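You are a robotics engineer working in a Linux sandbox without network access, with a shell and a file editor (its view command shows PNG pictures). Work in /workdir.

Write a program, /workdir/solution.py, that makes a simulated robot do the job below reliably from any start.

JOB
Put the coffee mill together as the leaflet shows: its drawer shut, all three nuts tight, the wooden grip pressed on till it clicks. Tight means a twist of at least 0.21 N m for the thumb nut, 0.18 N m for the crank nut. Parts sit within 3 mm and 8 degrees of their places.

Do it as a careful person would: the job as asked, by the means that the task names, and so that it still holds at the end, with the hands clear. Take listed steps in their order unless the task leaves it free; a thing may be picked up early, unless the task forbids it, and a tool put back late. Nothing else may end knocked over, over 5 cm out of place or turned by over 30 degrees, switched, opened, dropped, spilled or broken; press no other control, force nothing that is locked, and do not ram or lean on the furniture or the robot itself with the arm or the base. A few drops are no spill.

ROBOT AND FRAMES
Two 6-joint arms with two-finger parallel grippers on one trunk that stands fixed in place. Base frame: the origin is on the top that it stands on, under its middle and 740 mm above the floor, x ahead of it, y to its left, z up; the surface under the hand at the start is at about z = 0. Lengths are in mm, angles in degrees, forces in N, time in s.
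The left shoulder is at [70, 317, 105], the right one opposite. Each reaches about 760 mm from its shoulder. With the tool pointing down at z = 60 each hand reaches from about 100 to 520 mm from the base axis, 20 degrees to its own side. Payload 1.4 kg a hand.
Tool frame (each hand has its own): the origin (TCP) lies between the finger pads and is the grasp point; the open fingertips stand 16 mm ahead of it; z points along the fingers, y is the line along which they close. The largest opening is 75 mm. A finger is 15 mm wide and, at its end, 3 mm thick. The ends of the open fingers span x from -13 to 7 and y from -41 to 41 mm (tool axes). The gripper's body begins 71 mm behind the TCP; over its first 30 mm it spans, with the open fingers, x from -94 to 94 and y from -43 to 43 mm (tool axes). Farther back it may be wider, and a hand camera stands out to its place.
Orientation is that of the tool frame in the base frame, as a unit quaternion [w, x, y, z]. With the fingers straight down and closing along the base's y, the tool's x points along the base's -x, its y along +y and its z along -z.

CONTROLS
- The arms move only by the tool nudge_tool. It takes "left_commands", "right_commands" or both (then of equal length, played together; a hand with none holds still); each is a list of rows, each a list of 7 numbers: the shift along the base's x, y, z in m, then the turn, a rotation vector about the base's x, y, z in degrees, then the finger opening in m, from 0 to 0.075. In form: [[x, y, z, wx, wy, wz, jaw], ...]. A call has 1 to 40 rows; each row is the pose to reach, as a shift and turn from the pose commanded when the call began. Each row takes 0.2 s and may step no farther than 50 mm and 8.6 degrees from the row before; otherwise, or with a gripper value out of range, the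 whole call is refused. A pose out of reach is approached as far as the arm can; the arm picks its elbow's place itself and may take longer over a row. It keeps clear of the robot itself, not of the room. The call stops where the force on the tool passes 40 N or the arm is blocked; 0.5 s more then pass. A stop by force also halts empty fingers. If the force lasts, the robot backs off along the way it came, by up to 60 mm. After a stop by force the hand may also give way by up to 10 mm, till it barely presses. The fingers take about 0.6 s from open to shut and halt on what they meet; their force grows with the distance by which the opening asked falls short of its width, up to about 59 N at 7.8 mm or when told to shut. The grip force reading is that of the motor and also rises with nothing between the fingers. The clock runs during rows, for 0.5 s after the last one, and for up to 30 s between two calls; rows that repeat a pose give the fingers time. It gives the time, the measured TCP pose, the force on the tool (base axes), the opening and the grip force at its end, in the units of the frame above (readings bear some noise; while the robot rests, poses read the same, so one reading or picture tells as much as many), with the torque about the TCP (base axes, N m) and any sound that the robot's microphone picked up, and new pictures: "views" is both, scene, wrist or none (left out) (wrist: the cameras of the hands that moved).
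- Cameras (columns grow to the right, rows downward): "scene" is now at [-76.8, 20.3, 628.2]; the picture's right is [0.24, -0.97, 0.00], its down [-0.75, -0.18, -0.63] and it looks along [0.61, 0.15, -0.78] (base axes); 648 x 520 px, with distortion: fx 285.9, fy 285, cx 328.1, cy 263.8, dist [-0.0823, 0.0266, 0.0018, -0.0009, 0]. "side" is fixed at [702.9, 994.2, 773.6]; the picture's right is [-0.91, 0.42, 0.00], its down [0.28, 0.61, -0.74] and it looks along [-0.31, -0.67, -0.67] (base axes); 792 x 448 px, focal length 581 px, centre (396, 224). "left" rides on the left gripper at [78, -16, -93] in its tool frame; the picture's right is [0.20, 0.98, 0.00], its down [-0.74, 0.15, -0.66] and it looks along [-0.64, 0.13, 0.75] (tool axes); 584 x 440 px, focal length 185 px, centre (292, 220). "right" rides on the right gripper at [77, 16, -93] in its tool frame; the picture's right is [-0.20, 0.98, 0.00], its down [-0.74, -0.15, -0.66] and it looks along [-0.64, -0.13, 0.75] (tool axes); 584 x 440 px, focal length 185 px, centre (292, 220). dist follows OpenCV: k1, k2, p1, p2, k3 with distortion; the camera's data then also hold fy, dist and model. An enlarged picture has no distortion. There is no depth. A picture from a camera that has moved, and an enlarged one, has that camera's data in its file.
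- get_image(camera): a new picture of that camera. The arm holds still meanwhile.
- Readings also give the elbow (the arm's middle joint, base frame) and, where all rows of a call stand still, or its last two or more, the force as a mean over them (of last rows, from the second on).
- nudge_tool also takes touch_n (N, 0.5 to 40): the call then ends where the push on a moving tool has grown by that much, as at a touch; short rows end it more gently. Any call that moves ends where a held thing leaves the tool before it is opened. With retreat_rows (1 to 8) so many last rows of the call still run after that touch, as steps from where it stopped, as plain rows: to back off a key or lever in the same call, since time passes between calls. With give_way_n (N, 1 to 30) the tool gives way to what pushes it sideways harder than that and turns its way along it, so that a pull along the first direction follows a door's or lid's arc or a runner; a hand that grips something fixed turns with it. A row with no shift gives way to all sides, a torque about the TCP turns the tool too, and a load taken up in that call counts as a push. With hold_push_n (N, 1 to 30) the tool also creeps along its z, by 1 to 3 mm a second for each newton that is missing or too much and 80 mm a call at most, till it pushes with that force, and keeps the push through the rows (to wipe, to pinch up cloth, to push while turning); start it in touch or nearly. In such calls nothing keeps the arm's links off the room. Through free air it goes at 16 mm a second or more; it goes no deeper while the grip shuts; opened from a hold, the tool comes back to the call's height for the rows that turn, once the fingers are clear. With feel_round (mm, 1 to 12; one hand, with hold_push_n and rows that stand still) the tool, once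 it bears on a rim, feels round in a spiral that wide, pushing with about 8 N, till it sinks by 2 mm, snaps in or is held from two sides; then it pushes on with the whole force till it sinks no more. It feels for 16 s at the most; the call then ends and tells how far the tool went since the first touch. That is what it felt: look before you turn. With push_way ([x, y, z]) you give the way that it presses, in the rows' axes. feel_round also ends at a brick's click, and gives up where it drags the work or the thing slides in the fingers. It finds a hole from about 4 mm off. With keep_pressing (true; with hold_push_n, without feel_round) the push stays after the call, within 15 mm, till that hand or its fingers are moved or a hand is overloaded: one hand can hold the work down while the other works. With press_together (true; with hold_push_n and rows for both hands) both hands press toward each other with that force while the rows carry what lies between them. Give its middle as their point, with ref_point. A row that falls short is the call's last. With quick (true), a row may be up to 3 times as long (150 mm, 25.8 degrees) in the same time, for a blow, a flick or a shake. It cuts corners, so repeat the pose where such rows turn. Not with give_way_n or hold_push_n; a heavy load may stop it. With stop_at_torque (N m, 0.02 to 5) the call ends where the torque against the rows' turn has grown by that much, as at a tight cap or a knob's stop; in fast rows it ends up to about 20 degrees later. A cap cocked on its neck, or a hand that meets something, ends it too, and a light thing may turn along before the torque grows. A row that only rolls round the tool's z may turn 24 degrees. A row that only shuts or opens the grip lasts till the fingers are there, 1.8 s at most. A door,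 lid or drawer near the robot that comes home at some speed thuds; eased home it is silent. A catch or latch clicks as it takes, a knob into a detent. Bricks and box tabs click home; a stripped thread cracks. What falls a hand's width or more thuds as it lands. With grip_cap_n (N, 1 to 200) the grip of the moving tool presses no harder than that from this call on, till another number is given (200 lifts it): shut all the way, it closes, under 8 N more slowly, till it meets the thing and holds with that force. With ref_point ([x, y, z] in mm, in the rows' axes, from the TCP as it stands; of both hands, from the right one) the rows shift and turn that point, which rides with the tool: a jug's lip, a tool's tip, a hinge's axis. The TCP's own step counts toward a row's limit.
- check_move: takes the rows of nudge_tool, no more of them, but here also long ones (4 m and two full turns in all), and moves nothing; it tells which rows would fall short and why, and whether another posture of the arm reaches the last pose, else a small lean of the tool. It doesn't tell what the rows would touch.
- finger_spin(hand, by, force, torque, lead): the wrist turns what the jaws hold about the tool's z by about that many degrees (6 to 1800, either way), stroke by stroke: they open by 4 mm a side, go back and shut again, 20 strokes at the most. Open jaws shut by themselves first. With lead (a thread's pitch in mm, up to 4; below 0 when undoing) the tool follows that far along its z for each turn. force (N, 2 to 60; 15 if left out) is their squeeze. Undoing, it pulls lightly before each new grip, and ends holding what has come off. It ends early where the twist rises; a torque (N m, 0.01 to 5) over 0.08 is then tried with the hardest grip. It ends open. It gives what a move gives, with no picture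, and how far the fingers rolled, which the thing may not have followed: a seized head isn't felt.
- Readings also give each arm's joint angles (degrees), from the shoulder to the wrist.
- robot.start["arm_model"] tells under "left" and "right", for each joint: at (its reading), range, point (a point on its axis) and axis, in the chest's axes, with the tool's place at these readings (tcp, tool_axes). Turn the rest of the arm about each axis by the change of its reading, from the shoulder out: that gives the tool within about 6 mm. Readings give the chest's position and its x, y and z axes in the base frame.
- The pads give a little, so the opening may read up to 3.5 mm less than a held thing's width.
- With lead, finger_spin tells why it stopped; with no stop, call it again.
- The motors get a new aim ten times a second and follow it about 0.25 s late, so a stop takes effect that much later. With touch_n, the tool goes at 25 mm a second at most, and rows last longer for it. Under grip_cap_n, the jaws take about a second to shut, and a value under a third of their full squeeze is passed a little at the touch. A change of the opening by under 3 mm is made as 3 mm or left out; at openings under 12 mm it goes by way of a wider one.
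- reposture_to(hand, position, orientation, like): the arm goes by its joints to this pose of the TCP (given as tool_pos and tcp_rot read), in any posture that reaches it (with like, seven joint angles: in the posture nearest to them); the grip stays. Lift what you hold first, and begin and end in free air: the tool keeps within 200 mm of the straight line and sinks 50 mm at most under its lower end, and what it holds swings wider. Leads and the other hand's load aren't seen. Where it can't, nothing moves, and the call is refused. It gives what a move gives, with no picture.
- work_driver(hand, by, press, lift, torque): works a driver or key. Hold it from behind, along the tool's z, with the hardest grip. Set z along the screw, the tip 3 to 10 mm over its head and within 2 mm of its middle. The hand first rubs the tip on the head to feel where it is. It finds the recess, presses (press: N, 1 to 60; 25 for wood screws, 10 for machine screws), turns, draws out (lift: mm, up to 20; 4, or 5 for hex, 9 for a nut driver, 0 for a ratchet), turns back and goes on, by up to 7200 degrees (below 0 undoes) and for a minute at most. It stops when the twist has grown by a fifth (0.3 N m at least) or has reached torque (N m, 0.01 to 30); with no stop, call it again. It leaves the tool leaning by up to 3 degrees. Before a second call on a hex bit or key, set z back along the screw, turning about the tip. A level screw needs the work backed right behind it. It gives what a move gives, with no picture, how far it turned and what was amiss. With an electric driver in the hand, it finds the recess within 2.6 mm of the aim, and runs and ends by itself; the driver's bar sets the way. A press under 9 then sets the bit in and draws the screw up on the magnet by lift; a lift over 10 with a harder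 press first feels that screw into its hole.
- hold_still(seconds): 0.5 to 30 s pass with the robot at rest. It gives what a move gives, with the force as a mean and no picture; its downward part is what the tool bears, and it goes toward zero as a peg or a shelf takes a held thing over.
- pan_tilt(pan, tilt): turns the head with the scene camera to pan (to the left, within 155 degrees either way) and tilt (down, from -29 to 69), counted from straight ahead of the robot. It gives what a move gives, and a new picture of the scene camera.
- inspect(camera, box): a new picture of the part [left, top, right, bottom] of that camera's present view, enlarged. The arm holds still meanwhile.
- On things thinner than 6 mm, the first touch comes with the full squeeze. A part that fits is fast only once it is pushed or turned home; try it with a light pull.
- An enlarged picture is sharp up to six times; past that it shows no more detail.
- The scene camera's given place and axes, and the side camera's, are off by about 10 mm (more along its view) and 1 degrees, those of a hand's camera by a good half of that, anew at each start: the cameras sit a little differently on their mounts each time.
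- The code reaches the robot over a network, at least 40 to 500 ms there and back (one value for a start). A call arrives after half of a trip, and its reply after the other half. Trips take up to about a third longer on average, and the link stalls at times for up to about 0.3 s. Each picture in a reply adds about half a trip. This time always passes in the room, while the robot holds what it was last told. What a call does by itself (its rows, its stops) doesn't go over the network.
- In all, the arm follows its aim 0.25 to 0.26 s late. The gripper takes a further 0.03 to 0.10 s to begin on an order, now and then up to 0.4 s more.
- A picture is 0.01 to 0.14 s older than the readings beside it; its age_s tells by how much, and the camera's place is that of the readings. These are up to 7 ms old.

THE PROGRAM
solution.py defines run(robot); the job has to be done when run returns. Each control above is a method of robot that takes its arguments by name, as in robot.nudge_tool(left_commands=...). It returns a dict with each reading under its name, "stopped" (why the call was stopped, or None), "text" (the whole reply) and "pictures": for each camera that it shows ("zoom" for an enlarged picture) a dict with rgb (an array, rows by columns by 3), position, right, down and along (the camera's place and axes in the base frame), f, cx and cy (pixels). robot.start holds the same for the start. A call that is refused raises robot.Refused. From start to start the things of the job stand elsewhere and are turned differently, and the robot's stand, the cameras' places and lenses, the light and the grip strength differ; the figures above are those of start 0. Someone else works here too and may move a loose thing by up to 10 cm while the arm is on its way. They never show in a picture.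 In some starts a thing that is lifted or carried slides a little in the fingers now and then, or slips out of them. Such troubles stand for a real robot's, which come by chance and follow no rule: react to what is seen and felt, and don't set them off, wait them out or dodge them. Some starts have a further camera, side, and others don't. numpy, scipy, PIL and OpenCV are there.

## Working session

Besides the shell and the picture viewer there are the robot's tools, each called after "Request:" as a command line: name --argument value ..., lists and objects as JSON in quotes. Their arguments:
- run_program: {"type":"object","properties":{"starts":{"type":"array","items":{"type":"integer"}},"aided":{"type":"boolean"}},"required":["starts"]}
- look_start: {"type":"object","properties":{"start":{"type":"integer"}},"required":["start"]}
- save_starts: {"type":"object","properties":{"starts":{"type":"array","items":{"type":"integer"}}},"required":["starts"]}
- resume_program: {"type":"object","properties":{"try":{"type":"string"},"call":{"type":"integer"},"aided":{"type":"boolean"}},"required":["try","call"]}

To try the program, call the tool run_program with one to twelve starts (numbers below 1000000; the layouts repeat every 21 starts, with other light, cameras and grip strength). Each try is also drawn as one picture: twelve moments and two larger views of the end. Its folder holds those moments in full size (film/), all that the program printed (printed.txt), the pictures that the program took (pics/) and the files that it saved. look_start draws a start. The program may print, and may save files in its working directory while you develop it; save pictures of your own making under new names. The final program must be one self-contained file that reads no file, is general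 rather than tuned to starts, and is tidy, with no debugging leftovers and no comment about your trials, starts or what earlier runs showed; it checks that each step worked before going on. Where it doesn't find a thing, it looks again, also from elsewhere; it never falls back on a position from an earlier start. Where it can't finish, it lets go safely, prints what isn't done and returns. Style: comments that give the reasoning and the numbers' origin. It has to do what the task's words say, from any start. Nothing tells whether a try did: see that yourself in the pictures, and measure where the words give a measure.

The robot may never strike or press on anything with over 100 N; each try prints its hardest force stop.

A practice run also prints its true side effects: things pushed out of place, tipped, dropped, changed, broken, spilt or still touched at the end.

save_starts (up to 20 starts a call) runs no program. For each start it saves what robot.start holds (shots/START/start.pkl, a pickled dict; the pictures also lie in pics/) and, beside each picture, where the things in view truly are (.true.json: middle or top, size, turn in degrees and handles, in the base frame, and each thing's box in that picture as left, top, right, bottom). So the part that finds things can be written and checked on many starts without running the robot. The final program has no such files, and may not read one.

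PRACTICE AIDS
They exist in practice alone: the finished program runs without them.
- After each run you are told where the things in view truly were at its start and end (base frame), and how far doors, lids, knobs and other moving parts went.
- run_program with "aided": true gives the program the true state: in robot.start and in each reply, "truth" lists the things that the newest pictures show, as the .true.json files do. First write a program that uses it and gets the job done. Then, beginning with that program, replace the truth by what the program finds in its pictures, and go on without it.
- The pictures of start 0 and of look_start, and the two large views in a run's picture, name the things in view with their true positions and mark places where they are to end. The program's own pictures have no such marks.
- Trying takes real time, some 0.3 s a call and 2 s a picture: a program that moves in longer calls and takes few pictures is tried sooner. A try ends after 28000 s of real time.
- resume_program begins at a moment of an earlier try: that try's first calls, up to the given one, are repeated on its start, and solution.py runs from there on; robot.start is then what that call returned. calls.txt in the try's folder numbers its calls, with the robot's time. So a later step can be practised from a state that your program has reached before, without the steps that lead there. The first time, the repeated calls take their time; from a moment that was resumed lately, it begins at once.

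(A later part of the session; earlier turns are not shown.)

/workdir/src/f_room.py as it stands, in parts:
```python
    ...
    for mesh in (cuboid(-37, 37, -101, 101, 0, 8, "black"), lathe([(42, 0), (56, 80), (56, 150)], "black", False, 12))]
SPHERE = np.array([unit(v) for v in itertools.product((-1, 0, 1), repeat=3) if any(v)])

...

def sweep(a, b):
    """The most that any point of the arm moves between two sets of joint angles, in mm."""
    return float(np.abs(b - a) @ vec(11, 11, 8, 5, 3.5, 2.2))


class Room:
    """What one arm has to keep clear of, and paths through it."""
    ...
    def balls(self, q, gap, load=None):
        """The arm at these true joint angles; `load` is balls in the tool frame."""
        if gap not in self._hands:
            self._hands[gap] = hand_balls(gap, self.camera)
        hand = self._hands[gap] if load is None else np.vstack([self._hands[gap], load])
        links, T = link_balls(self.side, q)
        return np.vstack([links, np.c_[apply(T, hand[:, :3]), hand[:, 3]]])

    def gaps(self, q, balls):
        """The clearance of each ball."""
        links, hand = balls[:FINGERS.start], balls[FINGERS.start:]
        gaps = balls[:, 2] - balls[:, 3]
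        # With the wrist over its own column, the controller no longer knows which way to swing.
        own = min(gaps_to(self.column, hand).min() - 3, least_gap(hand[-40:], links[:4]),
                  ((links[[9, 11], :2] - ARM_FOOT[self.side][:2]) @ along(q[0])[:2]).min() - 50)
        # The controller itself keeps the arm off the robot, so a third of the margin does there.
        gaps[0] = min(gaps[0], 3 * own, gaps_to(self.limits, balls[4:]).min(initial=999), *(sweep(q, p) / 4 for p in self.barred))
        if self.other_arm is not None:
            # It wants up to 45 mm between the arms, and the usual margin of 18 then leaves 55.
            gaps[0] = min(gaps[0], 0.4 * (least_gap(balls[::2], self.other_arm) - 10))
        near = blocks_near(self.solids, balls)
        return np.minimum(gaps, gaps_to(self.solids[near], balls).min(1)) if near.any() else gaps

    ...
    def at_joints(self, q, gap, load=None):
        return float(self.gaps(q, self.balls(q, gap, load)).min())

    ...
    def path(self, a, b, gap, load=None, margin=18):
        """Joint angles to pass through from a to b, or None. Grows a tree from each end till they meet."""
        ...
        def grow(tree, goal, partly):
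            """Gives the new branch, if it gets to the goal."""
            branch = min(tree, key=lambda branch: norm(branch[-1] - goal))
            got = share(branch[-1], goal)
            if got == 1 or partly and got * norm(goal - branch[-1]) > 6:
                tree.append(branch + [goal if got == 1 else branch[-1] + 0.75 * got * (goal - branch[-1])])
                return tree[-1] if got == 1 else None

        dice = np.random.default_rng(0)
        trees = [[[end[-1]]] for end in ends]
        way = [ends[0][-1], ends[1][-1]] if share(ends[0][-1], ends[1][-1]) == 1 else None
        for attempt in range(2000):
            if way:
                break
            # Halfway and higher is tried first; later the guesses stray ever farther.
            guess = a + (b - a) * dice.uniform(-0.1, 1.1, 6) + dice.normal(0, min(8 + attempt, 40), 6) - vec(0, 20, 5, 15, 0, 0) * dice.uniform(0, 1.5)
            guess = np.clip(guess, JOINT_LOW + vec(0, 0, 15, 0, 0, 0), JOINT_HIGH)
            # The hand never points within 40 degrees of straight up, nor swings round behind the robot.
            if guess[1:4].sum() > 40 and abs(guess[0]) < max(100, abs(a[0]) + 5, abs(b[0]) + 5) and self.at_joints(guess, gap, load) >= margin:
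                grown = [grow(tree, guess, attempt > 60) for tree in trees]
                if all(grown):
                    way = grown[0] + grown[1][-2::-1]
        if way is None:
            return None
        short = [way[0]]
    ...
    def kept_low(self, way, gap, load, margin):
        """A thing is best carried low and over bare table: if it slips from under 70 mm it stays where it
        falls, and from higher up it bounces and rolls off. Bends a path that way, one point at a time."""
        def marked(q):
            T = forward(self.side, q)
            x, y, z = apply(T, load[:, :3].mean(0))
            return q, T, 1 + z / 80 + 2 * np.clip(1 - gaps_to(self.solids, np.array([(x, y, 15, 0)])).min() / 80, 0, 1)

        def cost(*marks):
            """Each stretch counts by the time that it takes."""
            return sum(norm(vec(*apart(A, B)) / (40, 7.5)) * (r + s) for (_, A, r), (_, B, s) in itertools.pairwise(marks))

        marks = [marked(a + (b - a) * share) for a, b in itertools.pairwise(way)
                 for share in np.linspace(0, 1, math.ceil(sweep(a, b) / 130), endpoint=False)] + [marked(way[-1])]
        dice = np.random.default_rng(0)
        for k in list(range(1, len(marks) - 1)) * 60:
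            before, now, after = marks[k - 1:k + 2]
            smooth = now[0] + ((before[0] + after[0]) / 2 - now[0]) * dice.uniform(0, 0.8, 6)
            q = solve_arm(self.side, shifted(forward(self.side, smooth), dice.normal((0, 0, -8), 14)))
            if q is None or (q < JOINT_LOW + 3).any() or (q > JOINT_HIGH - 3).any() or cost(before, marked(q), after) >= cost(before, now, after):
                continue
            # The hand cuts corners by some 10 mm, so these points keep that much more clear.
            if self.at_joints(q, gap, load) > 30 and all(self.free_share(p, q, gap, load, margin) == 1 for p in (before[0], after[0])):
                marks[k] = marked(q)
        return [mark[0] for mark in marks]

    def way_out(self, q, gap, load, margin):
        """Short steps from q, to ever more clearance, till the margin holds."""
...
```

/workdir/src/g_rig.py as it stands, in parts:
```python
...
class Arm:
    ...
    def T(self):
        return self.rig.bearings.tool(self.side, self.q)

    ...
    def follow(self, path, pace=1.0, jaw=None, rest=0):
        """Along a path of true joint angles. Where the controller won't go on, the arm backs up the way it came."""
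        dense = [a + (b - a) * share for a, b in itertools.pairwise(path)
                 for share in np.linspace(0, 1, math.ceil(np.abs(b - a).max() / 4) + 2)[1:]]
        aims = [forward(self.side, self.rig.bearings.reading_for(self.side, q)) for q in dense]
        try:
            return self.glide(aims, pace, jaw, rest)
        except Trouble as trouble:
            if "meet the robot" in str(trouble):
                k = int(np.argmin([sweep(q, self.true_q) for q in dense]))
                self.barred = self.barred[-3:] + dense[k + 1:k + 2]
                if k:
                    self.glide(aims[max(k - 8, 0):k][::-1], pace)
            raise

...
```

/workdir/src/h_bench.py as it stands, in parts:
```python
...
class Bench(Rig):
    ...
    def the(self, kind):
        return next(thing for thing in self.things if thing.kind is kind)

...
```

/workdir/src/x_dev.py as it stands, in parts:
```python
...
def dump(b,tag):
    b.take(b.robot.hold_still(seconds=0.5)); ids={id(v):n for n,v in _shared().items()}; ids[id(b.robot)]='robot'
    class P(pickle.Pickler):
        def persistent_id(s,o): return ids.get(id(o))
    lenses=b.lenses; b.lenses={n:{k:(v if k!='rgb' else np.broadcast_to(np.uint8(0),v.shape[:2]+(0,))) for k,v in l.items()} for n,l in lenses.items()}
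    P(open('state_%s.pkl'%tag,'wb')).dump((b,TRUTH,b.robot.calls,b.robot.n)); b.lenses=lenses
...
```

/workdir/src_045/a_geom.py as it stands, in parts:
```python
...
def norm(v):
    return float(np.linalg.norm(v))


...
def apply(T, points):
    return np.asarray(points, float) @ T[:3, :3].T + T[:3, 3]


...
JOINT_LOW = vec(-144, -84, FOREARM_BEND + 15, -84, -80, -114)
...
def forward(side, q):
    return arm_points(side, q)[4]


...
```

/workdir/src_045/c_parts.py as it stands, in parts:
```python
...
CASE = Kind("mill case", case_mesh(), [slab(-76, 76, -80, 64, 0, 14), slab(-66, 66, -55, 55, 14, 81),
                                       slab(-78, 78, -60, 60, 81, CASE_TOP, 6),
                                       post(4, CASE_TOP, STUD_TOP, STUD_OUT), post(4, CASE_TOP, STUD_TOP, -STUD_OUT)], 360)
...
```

```bash
cd /workdir && sed -i 's/def sweep(a, b)/def swept(a, b)/; s/sweep(q, p)/swept(q, p)/; s/sweep(a, b)/swept(a, b)/g' src/f_room.py && sed -i 's/sweep(q, self.true_q)/swept(q, self.true_q)/' src/g_rig.py && cat > tmp/t4.py <<'EOF'
from tmp.sim import *
import tmp.sim as S
_f=Arm.follow
def f(self,path,pace=1.0,jaw=None,rest=0):
    if self.held:
        dense=[a+(b-a)*s for a,b in itertools.pairwise(path) for s in np.linspace(0,1,math.ceil(np.abs(b-a).max()/4)+2)[1:]]
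        Ts=[forward(self.side,q) for q in dense]; m=np.cumsum([0]+[max(d/40,a/7.5) for d,a in map(apart,Ts,Ts[1:])])
        C=self.rig.the(CASE).middle
        P=np.array([apply(T@self.hold,self.held.kind.middle) for T in Ts]); t=np.linspace(0,m[-1],10)
        print('%-12s rows %4.1f z'%(self.held.kind.name,m[-1]),np.interp(t,m,P[:,2]).round().astype(int),'d',np.interp(t,m,np.linalg.norm((P-C)[:,:2],axis=1)).round().astype(int),'cpu %.1f'%S.cpu)
    return _f(self,path,pace,jaw,rest)
Arm.follow=f
_k=Room.kept_low
def k(self,way,*a):
    t=time.process_time(); r=way if os.environ.get('OFF') else _k(self,way,*a); S.cpu=time.process_time()-t; return r
Room.kept_low=k
for a in sys.argv[1:]: go(int(a))
EOF
OFF=1 ./py tmp/t4.py 3 & ./py tmp/t4.py 3 > tmp/o1.txt; wait; cat tmp/o1.txt
```

```text
sleeve       rows 18.4 z [ 71 128 198 276 354 316 258 190 117  43] d [114 133 164 196 221 212 209 206 199 179] cpu 0.0
crank arm    rows 25.5 z [ 54  86 119 154 189 225 261 249 147  44] d [159 136 141 174 223 279 333 386 435 459] cpu 0.0
drawer       rows 41.2 z [ 63 129 221 338 467 370 270 174  99  66] d [371 363 341 297 220 117 134 243 218 118] cpu 0.0
outer burr   rows 18.9 z [ 54  84 123 170 224 249 206 170 143 111] d [254 248 240 230 216 190 147  99  48   8] cpu 0.0
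spindle      rows 16.2 z [148 207 269 331 393 405 343 285 234 184] d [137 129 118 104  88  81  77  62  35   8] cpu 0.0
thrust washer rows 18.1 z [ 58 109 160 213 266 319 274 191 109  33] d [210 148 106 107 151 212 223 220 224 240] cpu 0.0
thrust washer rows 20.8 z [ 69 143 222 303 384 449 379 315 263 222] d [236 242 242 233 216 193 176 137  76   8] cpu 0.0
cone burr    rows 19.4 z [ 67 129 196 266 337 383 335 292 260 229] d [217 205 191 174 155 139 131 102  56   8] cpu 0.0
sleeve       rows  6.7 z [ 62  87 111 135 158 180 201 221 239 231] d [167 153 138 121 103  84  63  41  18   8] cpu 0.0
hopper       rows 16.8 z [ 69 131 197 264 329 387 352 317 284 243] d [322 324 318 305 286 262 198 132  63   8] cpu 0.0
thumb nut    rows 25.2 z [ 54 122 195 272 351 432 335 246 177 128] d [311 277 240 202 168 139 147 127  88  61] cpu 0.0
thumb nut    rows 21.9 z [ 59 121 191 265 343 307 230 158  92  37] d [194 203 215 226 235 245 253 256 258 261] cpu 0.0
thumb nut    rows  5.9 z [ 47  61  75  88 101 112 122 131 138 128] d [258 236 214 191 168 145 122  99  77  61] cpu 0.0
hopper cover rows 14.4 z [ 47  84 126 172 219 249 242 237 234 226] d [171 173 173 170 164 148 113  77  39   8] cpu 0.0
grind ring   rows  9.9 z [ 56  91 124 153 178 199 215 227 232 224] d [330 305 276 244 208 170 129  87  43   8] cpu 0.0
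lock ring    rows 18.6 z [ 53 118 190 266 344 421 365 310 265 222] d [170 207 233 245 245 233 191 136  68   8] cpu 0.0
crank arm    rows 29.0 z [ 51  82 120 163 211 262 295 262 242 232] d [448 424 396 364 327 284 234 162  79  35] cpu 0.0
crank nut    rows 16.8 z [ 74 141 214 288 363 337 306 277 252 228] d [202 200 193 180 161 135 106  74  39   8] cpu 0.0
wooden grip  rows 11.5 z [ 68 101 139 181 225 271 283 270 259 237] d [268 232 199 174 158 153 126  87  69  71] cpu 0.0
3 OK sim 1137 cpu 13 {'PUT DOWN': 4, 'would meet': 9, 'TROUBLE': 9}
sleeve       rows 18.3 z [ 45  49  85 152 218 217 192 129  64  43] d [121 139 148 169 180 195 227 236 220 179] cpu 0.8
crank arm    rows 25.4 z [ 46  60 102 102  68  91 113  73  80  44] d [166 185 197 226 297 331 365 416 457 459] cpu 1.1
drawer       rows 39.2 z [ 54  67 115 154 216 242 232 167 101  66] d [369 372 361 298 204  98 121 234 225 118] cpu 1.9
outer burr   rows 17.5 z [ 42  43  48  46  78 100 122 135 135 111] d [261 275 266 227 179 154 139  94  45   8] cpu 0.8
spindle      rows 10.0 z [124 143 162 187 205 199 196 197 199 184] d [138 130 124 113  84  44  43  29  17   8] cpu 0.5
thrust washer rows 15.0 z [ 35  42  59  76  82 121 125 100  69  33] d [228 179 152 149 195 202 216 253 249 240] cpu 0.7
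thrust washer rows 14.4 z [ 39  58  80 101 154 194 198 208 220 222] d [239 266 273 261 239 201 179 127  64   8] cpu 0.7
cone burr    rows 16.8 z [ 44  66  97 123 166 219 246 235 229 229] d [222 232 258 259 237 199 155 114  58   8] cpu 0.9
sleeve       rows  7.1 z [ 52  78 103 129 153 176 198 219 238 231] d [174 161 143 125 107  88  66  43  19   8] cpu 0.2
hopper       rows 14.9 z [ 63  95 136 181 222 260 276 295 267 243] d [320 313 305 286 262 219 166 109  58   8] cpu 0.8
thumb nut    rows 21.4 z [ 41  75 120 169 210 243 236 198 155 128] d [309 246 235 245 215 181 137 113  97  61] cpu 1.1
thumb nut    rows 18.0 z [ 49  98 153 141 127  97  72  45  40  37] d [193 199 208 210 225 230 239 234 236 261] cpu 0.9
thumb nut    rows  6.1 z [ 43  58  73  87  99 111 122 130 138 128] d [264 242 219 196 172 148 125 100  78  61] cpu 0.2
hopper cover rows 13.9 z [ 40  47  69 110 156 213 224 233 234 226] d [171 168 165 167 167 154 122  75  38   8] cpu 0.5
grind ring   rows 10.1 z [ 45  74  97 125 152 183 205 219 231 224] d [334 302 266 232 198 166 128  86  44   8] cpu 0.4
lock ring    rows 14.7 z [ 46  91 126 169 219 261 273 247 240 222] d [156 157 160 160 162 154 142 118  59   8] cpu 0.7
crank arm    rows 27.7 z [ 45  50  52  64  82 106 157 241 241 232] d [449 420 378 351 297 249 207 159  75  35] cpu 1.1
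crank nut    rows 15.4 z [ 41  56 103 160 201 225 244 249 245 228] d [206 234 245 241 189 148 105  82  31   8] cpu 0.8
wooden grip  rows 12.8 z [ 47  51  62  68 104 142 190 215 247 237] d [293 270 257 244 218 186 155 116  82  71] cpu 0.5
3 OK sim 1127 cpu 28 {'PUT DOWN': 4, 'would meet': 9, 'TROUBLE': 9}
```

```bash
cd /workdir && sed -i 's/for k in list(range(1, len(marks) - 1)) \* 60:/for k in list(range(1, len(marks) - 1)) * 100:/' src/f_room.py && ./mk && time ./simall 0 1 2 3 4 5 6 7 8 9 11 12 13 14 15 16 17 18 19
```

```text
0 OK sim 1149 cpu 28 {'PUT DOWN': 1, 'SLIDE': 1}
1 OK sim 1244 cpu 53 {'PUT DOWN': 4, 'SLIDE': 2, 'would meet': 7, 'TROUBLE': 7}
2 FAILED see that the drawer is still shut there is no free path sim 1221 cpu 52 {'PUT DOWN': 3, 'RAKE': 4, 'SLIDE': 1, 'TROUBLE': 10}
3 OK sim 1126 cpu 36 {'PUT DOWN': 4, 'would meet': 9, 'TROUBLE': 9}
4 OK sim 1126 cpu 32 {'PUT DOWN': 1, 'RAKE': 2, 'SLIDE': 1}
5 OK sim 1171 cpu 35 {'PUT DOWN': 4, 'SLIDE': 1, 'would meet': 4, 'TROUBLE': 4}
6 OK sim 1189 cpu 32 {'PUT DOWN': 3, 'RAKE': 2, 'SLIDE': 1}
7 OK sim 1189 cpu 31 {'PUT DOWN': 3, 'SLIDE': 1}
8 OK sim 1136 cpu 33 {'PUT DOWN': 2, 'SLIDE': 1}
9 OK sim 1121 cpu 31 {'PUT DOWN': 4}
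11 OK sim 1133 cpu 28 {'PUT DOWN': 1, 'SLIDE': 1}
12 OK sim 1156 cpu 28 {'PUT DOWN': 1, 'SLIDE': 1}
13 OK sim 1144 cpu 41 {'PUT DOWN': 2, 'would meet': 11, 'TROUBLE': 11}
14 OK sim 1213 cpu 34 {'PUT DOWN': 4, 'RAKE': 3, 'SLIDE': 1}
15 OK sim 1171 cpu 35 {'PUT DOWN': 3, 'RAKE': 1, 'SLIDE': 1, 'would meet': 7, 'TROUBLE': 7}
16 OK sim 1130 cpu 29 {'PUT DOWN': 2, 'SLIDE': 1}
17 OK sim 1107 cpu 25 {'PUT DOWN': 1}
18 OK sim 1129 cpu 33 {'PUT DOWN': 2, 'SLIDE': 1}
19 OK sim 1195 cpu 33 {'PUT DOWN': 3, 'RAKE': 2, 'SLIDE': 1}
real	5m42.117s
user	10m49.338s
sys	0m0.675s
```

```bash
cd /workdir && tail -25 tmp/sim2.txt | cut -c1-200; sed -n 150,384p src/m_mill.py
```

```text
   put the grind ring on 841s cpu 28
      take grind ring (left lean 35 sc 15 ) [ 289. -137.]
   put the lock ring on 876s cpu 29
      take lock ring (left lean 35 sc 20 ) [242.  79.]
   put the crank arm on 910s cpu 31
      take crank arm (left lean 50 sc 4 ) [498. 212.]
   tighten the crank nut 946s cpu 34
      take crank nut (left lean 41 sc 18 ) [162.  78.]
      crank hold (right lean 70 sc 18 ) crank 0 
      screw (left lean 41 sc 46 120)
   press the wooden grip on 1122s cpu 36
      take wooden grip (left lean 65 sc 17 ) [266. -80.]
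      crank hold (right lean 90 sc 16 ) crank 2 
   see that the drawer is still shut 1188s cpu 39
   TROUBLE there is no free path ['check_drawer', 'park', 'travel']
   TROUBLE there is no free path ['check_drawer', 'park', 'travel']
   TROUBLE there is no free path ['check_drawer', 'park', 'travel']
   TROUBLE there is no free path ['check_drawer', 'park', 'travel']
   TROUBLE there is no free path ['check_drawer', 'park', 'travel']
   TROUBLE there is no free path ['check_drawer', 'park', 'travel']
   TROUBLE there is no free path ['check_drawer', 'park', 'travel']
   TROUBLE there is no free path ['check_drawer', 'park', 'travel']
   TROUBLE there is no free path ['check_drawer', 'park', 'travel']
   TROUBLE there is no free path ['check_drawer', 'park', 'travel']
FAILED see that the drawer is still shut there is no free path
    def set_crank(self, seat):
        grip = self.seated(GRIP)
        if grip:
            grip.seat = seat @ inv(self.the(CRANK).seat) @ grip.seat
        self.the(CRANK).seat = seat

    def sight_crank(self, name):
        """It turns freely, and droops by some 4 degrees until its nut is tight."""
        for turn in (5, 20):
            fit = self.sight_seated(self.the(CRANK), name, 1.0, (2, 2, turn))
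            if fit:
                self.set_crank(inv(self.bearings.case()) @ fit.T)
                return True
        return False

    def reach_crank(self, way):
        """Bring the open fingers around the crank's pin or grip. Gives the arm."""
        arm, point, self.under_way = self.arms[way.side], way.grasp.tool[:3, 3], way
        T = way.goal @ way.grasp.tool
        self.travel(arm, T @ pose((0, 0, -40)), max(way.grasp.opening, 34))
        self.sight_crank(arm.side)
        moved = apply(self.the(CRANK).T, point) - T[:3, 3]
        if norm(moved) > 18:
            raise Trouble("the crank has turned")
        self.come_in(arm, shifted(T, moved), shifted(T, moved) @ pose((0, 0, -25)))
        return arm

    def leave_crank(self, arm, opening):
        arm.grip(max(opening, 34))
        arm.line(arm.aimed @ pose((0, 0, -35)), speed=70, rest=1)
        arm.trim()

    def swing_crank(self, goals, before):
        """Turn the crank till it points the nearest of these ways."""
        for _ in range(8):
            turns = sorted((wrap(goal - self.crank) for goal in goals), key=abs)
            if abs(turns[0]) < 4:
                return
            grasps = KNOB_GRASPS if self.seated(GRIP) else PIN_GRASPS
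            way = next(filter(None, (self.swing_way(self.crank, turn, grasps, before) for turn in turns)), None)
            if way is None:
                break
            self.begin(way)
            arm = self.reach_crank(way)
            self.close_on(arm, way.grasp, CRANK.name, arm.aimed @ pose((0, 0, -35)))
            droop = (arm.aimed - way.goal @ way.grasp.tool)[2, 3] * Z
            try:
                arm.line(*(shifted(T, droop) for T in way.extra), speed=70, rest=1)
                self.set_crank(flat(0, 0, way.turn) @ self.the(CRANK).seat)
            finally:
                self.leave_crank(arm, way.grasp.opening)
            self.sight_crank(arm.side)
        raise Trouble("the crank can't be turned to where it is wanted")

    def square_up(self, arm, way):
        """Bring the held pin to where it should be, which also stands the spindle upright."""
        C = self.bearings.case()
        seat = seat_of(CRANK, yaw_of(inv(C) @ way.goal))
        T = shifted(arm.aimed, (C @ seat @ way.grasp.tool - arm.aimed)[:3, 3] * (1, 1, 0))
        arm.line(T, speed=20, rest=1)
        self.set_crank(seat)

    def screw(self, nut, way, helper=None):
        """Turn a nut clockwise, stroke by stroke, till it is tight. The open fingers are around it."""
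        arm, thread, fitting = self.arms[way.side], THREADS[nut.kind], FITTINGS[nut.kind]
        width, end = way.grasp.width, way.extra / 2
        P, angle, stalled = pose(nut.T[:3, 3], (self.bearings.case() @ way.goal)[:3, :3]), 0.0, False

        def arc(first, last, step):
            # The hand sinks with the thread, and bears down by up to 0.7 mm more so that the thread takes.
            turns = np.linspace(first, last, math.ceil(abs(last - first) / step) + 1)
            return [arm.command_for(P @ flat(0, 0, turn, (turn - end) / way.extra * (sinking + 0.7)) @ way.grasp.tool) for turn in turns]

        limit = nut.turned + 360 * (thread.turns + 3)
        while nut.turned < limit:
            sinking = min(thread.pitch * way.extra / 360, P[2, 3] - fitting.seat)
            arm.play([arm.aim] * 2 + arc(angle, end, 17)[1:] + arc(end, end, 1), width + 9, quick=True)
            arm.trim(0.7)
            back, jaws = arc(end, end, 1) * 3, [width + 9, width - 9, width - 9]
            if nut.turned + way.extra < 360 * (thread.turns - 0.8):
                forth, tight = arc(end, -end, 15)[1:], False
                arm.play(back + forth, jaws + [width - 9] * len(forth), quick=True)
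            else:
                # A stop comes 0.25 s late, in which the torque grows by 0.016 N m a degree; so these strokes are slow.
                arm.play(back, jaws, quick=True)
                tight = bool(arm.play(arc(end, end - 36, 3)[1:] if stalled else arc(end, -end, 7)[1:], stop_at_torque=thread.torque)["stopped"])
            if abs(arm.gap - width + 1) > 3.5:
                raise Trouble(f"the fingers lost the {nut.kind.name}")
            angle = yaw_of(inv(P) @ arm.T @ inv(way.grasp.tool))
            nut.turned += end - angle
            self.stroked(nut, arm, helper, tight, angle)
            # It is tight when a fresh grip can't take it any farther either.
            if tight and stalled:
                return
            stalled = tight
            # Where the nut has drawn the hand, there its axis lies.
            P = shifted(P, 0.4 * (arm.T - arm.aimed)[:3, 3] * (1, 1, 0) - sinking * (end - angle) / way.extra * Z)
            nut.seat[2, 3] = P[2, 3]
            # The nut levels the crank, which lifts its pin; the other hand goes along.
            if helper and abs((helper.T - helper.aimed)[2, 3]) > 1.2:
                helper.play([shifted(helper.aim, (helper.T - helper.aimed)[2, 3] * Z)])
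        raise Trouble(f"the {nut.kind.name} doesn't get tight")

    def stroked(self, *a):
        pass

    def fasten(self, kind, find_ways, stud=None):
        """Put a nut on and tighten it."""
        def middle():
            return pose(self.seated(kind, stud).T[:3, 3], (self.bearings.case() @ way.goal)[:3, :3]) @ way.grasp.tool

        if self.seated(kind, stud):
            way = best(find_ways())
            if way is None or way.blockers:
                raise Trouble(f"no hand can turn the {kind.name}")
            arm, T = self.begin(way), middle()
            self.travel(arm, shifted(T, 22 * Z), way.grasp.opening)
            self.come_in(arm, T, shifted(T, 12 * Z))
        else:
            way = self.put_on(kind, find_ways)
        arm, nut, helper = self.arms[way.side], self.seated(kind, stud), None
        try:
            if way.helper:
                helper = self.reach_crank(way.helper)
                self.close_on(helper, way.helper.grasp, CRANK.name, helper.aimed @ pose((0, 0, -35)))
                self.square_up(helper, way.helper)
                nut.seat[:2, 3] = 0
            self.under_way = way
            self.screw(nut, way, helper)
        finally:
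            arm.trim()
            arm.grip(way.grasp.width + 10)
            arm.line(middle(), speed=200)
            self.rise(arm, 24)
            if helper and helper.jaw == 0:
                self.leave_crank(helper, 34)
        nut.seat[2, 3] = FITTINGS[kind].seat
        self.check_seat(nut, arm)

    def fasten_thumb_nut(self, stud):
        self.fasten(THUMB_NUT, lambda: self.thumb_nut_ways(self.bearings.case(), stud), stud)

    def turn_crank_till(self, suits, before):
        """Swing the crank, unless it points a way that suits already."""
        if not suits(self.crank):
            nearest = sorted(self.crank + np.arange(-165, 181, 15), key=lambda crank: abs(crank - self.crank))
            # A way suits only with 15 degrees to spare, since the swing isn't exact.
            goals = list(itertools.islice((crank for crank in nearest if suits(crank) and suits(crank + 15 * np.sign(crank - self.crank))), 1))
            if goals:
                self.swing_crank([goals[0] + 7 * np.sign(goals[0] - self.crank)], before)

    def fasten_crank_nut(self):
        def find_ways(crank=None):
            # The nut's twist takes the crank some 2 degrees along, in spite of the hand that holds it.
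            square = self.crank - wrap(self.crank - 2, 90)
            cranks = [crank] if crank is not None else [square] * (abs(square - self.crank) < 10) + [self.crank]
            return next(filter(None, (self.crank_nut_ways(self.bearings.case(), crank) for crank in cranks)), [])

        self.sight_crank("scene")
        if not any(arm.held for arm in self.arms.values()):
            self.turn_crank_till(find_ways, CRANK_NUT)
        self.fasten(CRANK_NUT, find_ways)

    def fit_grip(self):
        """The soft wrist can't press it on, so the jaws squeeze it down against the crank's underside."""
        self.sight_crank("scene")
        if not self.seated(GRIP):
            if not any(arm.held for arm in self.arms.values()):
                self.turn_crank_till(lambda crank: self.grip_ways(self.bearings.case(), crank), GRIP)
            arm = self.arms[self.put_on(GRIP, lambda: self.grip_ways(self.bearings.case(), self.crank)).side]
            self.rise(arm, 30)
        way = best(self.crank_grasp_ways(self.bearings.case(), self.crank, SQUEEZES, None))
        if way is None:
            raise Trouble("no hand can press the grip on")
        self.begin(way)
        arm = self.reach_crank(way)
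        try:
            clicked = re.search("click|snap", arm.play([arm.aim] * 5, 0)["text"])
            height = arm.gap
        finally:
            self.leave_crank(arm, 75)
        if not clicked and abs(height - way.grasp.width + 1) > 1.5:
            raise Trouble("the grip doesn't click home")
        self.the(GRIP).seat = seat_of(GRIP, self.crank)

    def insert_drawer(self):
        """Its back end is set on the plinth's ledge, which is level with the opening's floor, and pushed in."""
        if self.seated(DRAWER):
            return
        way = self.fetch(DRAWER, lambda: self.drawer_ways(self.bearings.case()))
        arm = self.arms[way.side]

        def tool(aside, out, up):
            return self.bearings.case() @ DRAWER_SEAT @ pose((aside, -out, up)) @ inv(arm.hold)

        self.travel(arm, tool(0, 104, 30))
        arm.trim()
        self.check_hold(arm)
        if not self.find_case(arm.side):
            self.find_case("scene")
        # It may hang a little askew in the fingers, so the ledge is felt for.
        arm.line(tool(0, 104, 6), speed=40)
        self.sink(arm, tool(0, 104, -2))
        ledge = arm.held.T[2, 3] - DRAWER_SEAT[2, 3]
        # The opening leaves 2.8 mm on either side, and 4.6 above.
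        for aside, up in ((0, 2), (2.5, 2), (-2.5, 2), (0, 4.5), (0, -0.5), (5, 2), (-5, 2)):
            up += ledge
            arm.line(tool(aside, 104, up + 2), tool(aside, 104, up), speed=40, rest=1)
            self.settle(arm, tool(aside, 104, up), 0.9, 2)
            for out in (90, 82, way.extra):
                T = tool(aside, out, up if out > 80 else max(up / 2, 0))
                arm.line(T, speed=35, rest=1)
                if abs((T - arm.T)[:3, 3] @ self.bearings.case()[:3, 1]) > 4.5:
                    break
            else:
                self.check_grip(arm)
                # More than half out, it tips over the plinth's edge till its back end meets the opening's top.
                self.let_go(arm, turned(DRAWER_SEAT @ pose((0, -way.extra, 0)), 4.5 * (way.extra > 50) * X, vec(0, -79.7, 14)))
                arm.line(backed_off(arm.aimed, 35), speed=70, rest=1)
                arm.trim()
                return
            arm.line(tool(aside, 104, up + 1), speed=40)
        self.rise(arm, 30)
        raise Trouble("the drawer doesn't go in")

    def sight_drawer(self, *names):
        """Measure how far it stands out, with the first of these cameras that sees both it and the case."""
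        drawer = self.the(DRAWER)
        for name in filter(self.find_case, names):
            for out in (4, 18):
                fit = self.sight_seated(drawer, name, (2, out, 1.2), (2, 0.3, 1.5))
                if fit:
                    drawer.seat = inv(self.bearings.case()) @ fit.T
                    return True
        return False
```

```bash
cd /workdir && cat > tmp/t5.py <<'EOF'
from tmp.sim import *
np.set_printoptions(precision=1,suppress=True,linewidth=200)
_p=Room.path
def p(self,a,b,gap,load=None,margin=18):
    r=_p(self,a,b,gap,load,margin)
    if r is None:
        pickle.dump((self.__dict__,a,b,gap,load),open('tmp/nopath.pkl','wb'))
        for q in (a,b):
            w=self.way_out(q,gap,load,margin); print(self.side,q,forward(self.side,q)[:3,3],len(w),[round(self.at_joints(x,gap,load),1) for x in w], self.gaps(w[-1],self.balls(w[-1],gap,load)).argmin())
        os._exit(0)
    return r
Room.path=p
import builtins; print=lambda *a: builtins.print(*a,flush=True)
go(2)
EOF
./py tmp/t5.py
```

```text
right [ 67.2  -3.9 148.3 -54.4  32.5 -90. ] [325.6   4.9 204. ] 2 [17.0, 23.3] 13
right [ 10.  -38.5 103.1  70.4   0.    0. ] [ 247.1 -267.   270. ] 3 [3.6, 13.0, 20.5] 0
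```

```bash
cd /workdir && cat > tmp/e1.py <<'EOF'
from tmp.ed import *
sub('f_room','''        dice = np.random.default_rng(0)
        trees =''','''        trees =''')
sub('f_room','''        dice = np.random.default_rng(0)
        for k in list(range''','''        for k in list(range''')
s=open('src/f_room.py').read().replace('dice.','DICE.'); open('src/f_room.py','w').write(s)
sub('f_room','''SPHERE = ''','''DICE = np.random.default_rng(0)
SPHERE = ''')
EOF
PYTHONPATH=. python3 tmp/e1.py; cat > tmp/t6.py <<'EOF'
from tmp.fake import *
np.set_printoptions(precision=1,suppress=True,linewidth=200)
d,a,b,gap,load=pickle.load(open('tmp/nopath.pkl','rb')); r=Room.__new__(Room); r.__dict__.update(d)
print(r.limits, r.other_arm[[4,9,11]])
n=[0]; f=Room.free_share
def fs(s,*a): n[0]+=1; return f(s,*a)
Room.free_share=fs
for m in (18,18,18,18,18,12,12,12,12,8,8,8):
    n[0]=0; t=time.time(); w=r.path(a,b,gap,load,m); print(m,n[0],w and len(w),'%.1f'%(time.time()-t))
if w: print(np.array(w))
EOF
./py tmp/t6.py
```

```text
[[ 552.4 -660.1   -1.    -0.  2000.   250.     0.     0.  2000. ]
 [ 198.9 -639.1   -1.     0.  2000.   250.     0.     0.  2000. ]
 [ 339.7 -640.2   -1.     0.  2000.   250.     0.     0.  2000. ]
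 [ 589.3 -630.    -1.    -0.2 2000.   250.     0.     0.  2000. ]] [[-82.1 325.1 311.6  50. ]
 [110.4 291.1 471.   42. ]
 [161.9 282.  418.7  45. ]]
18 143 None 1.2
18 72 8 0.7
18 23 9 0.2
18 58 8 0.5
18 162 9 1.3
12 103 6 0.7
12 17 6 0.2
12 185 None 1.5
12 75 7 0.6
8 8 5 0.2
8 57 5 0.7
8 23 5 0.4
[[  67.2   -3.9  148.3  -54.4   32.5  -90. ]
 [  48.6   -8.4  163.2  -81.9  -66.4 -114. ]
 [  34.4   29.3   43.8  -12.5  -49.8   40.4]
 [  10.   -36.8  101.1   70.7    0.     0. ]
 [  10.   -38.5  103.1   70.4    0.     0. ]]
```

```bash
cd /workdir && cat > tmp/e1.py <<'EOF'
from tmp.ed import *
sub('f_room','''        for attempt in range(2000):''','''        for attempt in range(5000):''')
sub('f_room','''            guess = np.clip(guess, JOINT_LOW''','''            if attempt > 300 and attempt % 4 < 2:
                # An arm that is hemmed in has to feel its way out from where its tree has got to.
                guess = trees[attempt % 2][DICE.integers(len(trees[attempt % 2]))][-1] + DICE.normal(0, (8, 12, 12, 15, 20, 25))
            guess = np.clip(guess, JOINT_LOW''')
EOF
PYTHONPATH=. python3 tmp/e1.py; sed -i 's/for m in (18,18,18,18,18,12,12,12,12,8,8,8)/for m in (18,)*12/' tmp/t6.py; ./py tmp/t6.py; ./py tmp/sim.py 2 ""; ./mk
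```

```text
[[ 552.4 -660.1   -1.    -0.  2000.   250.     0.     0.  2000. ]
 [ 198.9 -639.1   -1.     0.  2000.   250.     0.     0.  2000. ]
 [ 339.7 -640.2   -1.     0.  2000.   250.     0.     0.  2000. ]
 [ 589.3 -630.    -1.    -0.2 2000.   250.     0.     0.  2000. ]] [[-82.1 325.1 311.6  50. ]
 [110.4 291.1 471.   42. ]
 [161.9 282.  418.7  45. ]]
18 105 8 0.6
18 117 8 0.7
18 94 8 0.5
18 65 8 0.4
18 54 8 0.4
18 54 8 0.4
18 43 9 0.4
18 52 8 0.4
18 169 7 0.9
18 59 8 0.4
18 91 8 0.5
18 90 10 0.6
[[  67.2   -3.9  148.3  -54.4   32.5  -90. ]
 [  68.1   -5.5  149.7  -54.3   33.4  -90. ]
 [  83.2   -4.7  153.8  -38.8   14.3  -75.2]
 [  61.9   -5.2  130.3  -33.8    1.3  -51.1]
 [  29.4  -10.   104.   -18.   -26.4  -66.3]
 [  14.1   19.7   91.2  -42.9  -10.  -110.8]
 [   8.2  -34.2   96.2   70.5   -4.6   -4.5]
 [   7.   -35.9   99.3   71.7   -2.1   -2.1]
 [  10.   -36.8  101.1   70.7    0.     0. ]
 [  10.   -38.5  103.1   70.4    0.     0. ]]
2 OK sim 1191 cpu 37 {'PUT DOWN': 3, 'RAKE': 4, 'SLIDE': 1}
Traceback (most recent call last):
  File "/workdir/tmp/sim.py", line 76, in <module>
    for k in sys.argv[1:]: go(*map(int,k.split(':')))
                           ~~^^^^^^^^^^^^^^^^^^^^^^^^
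ValueError: invalid literal for int() with base 10: ''
```

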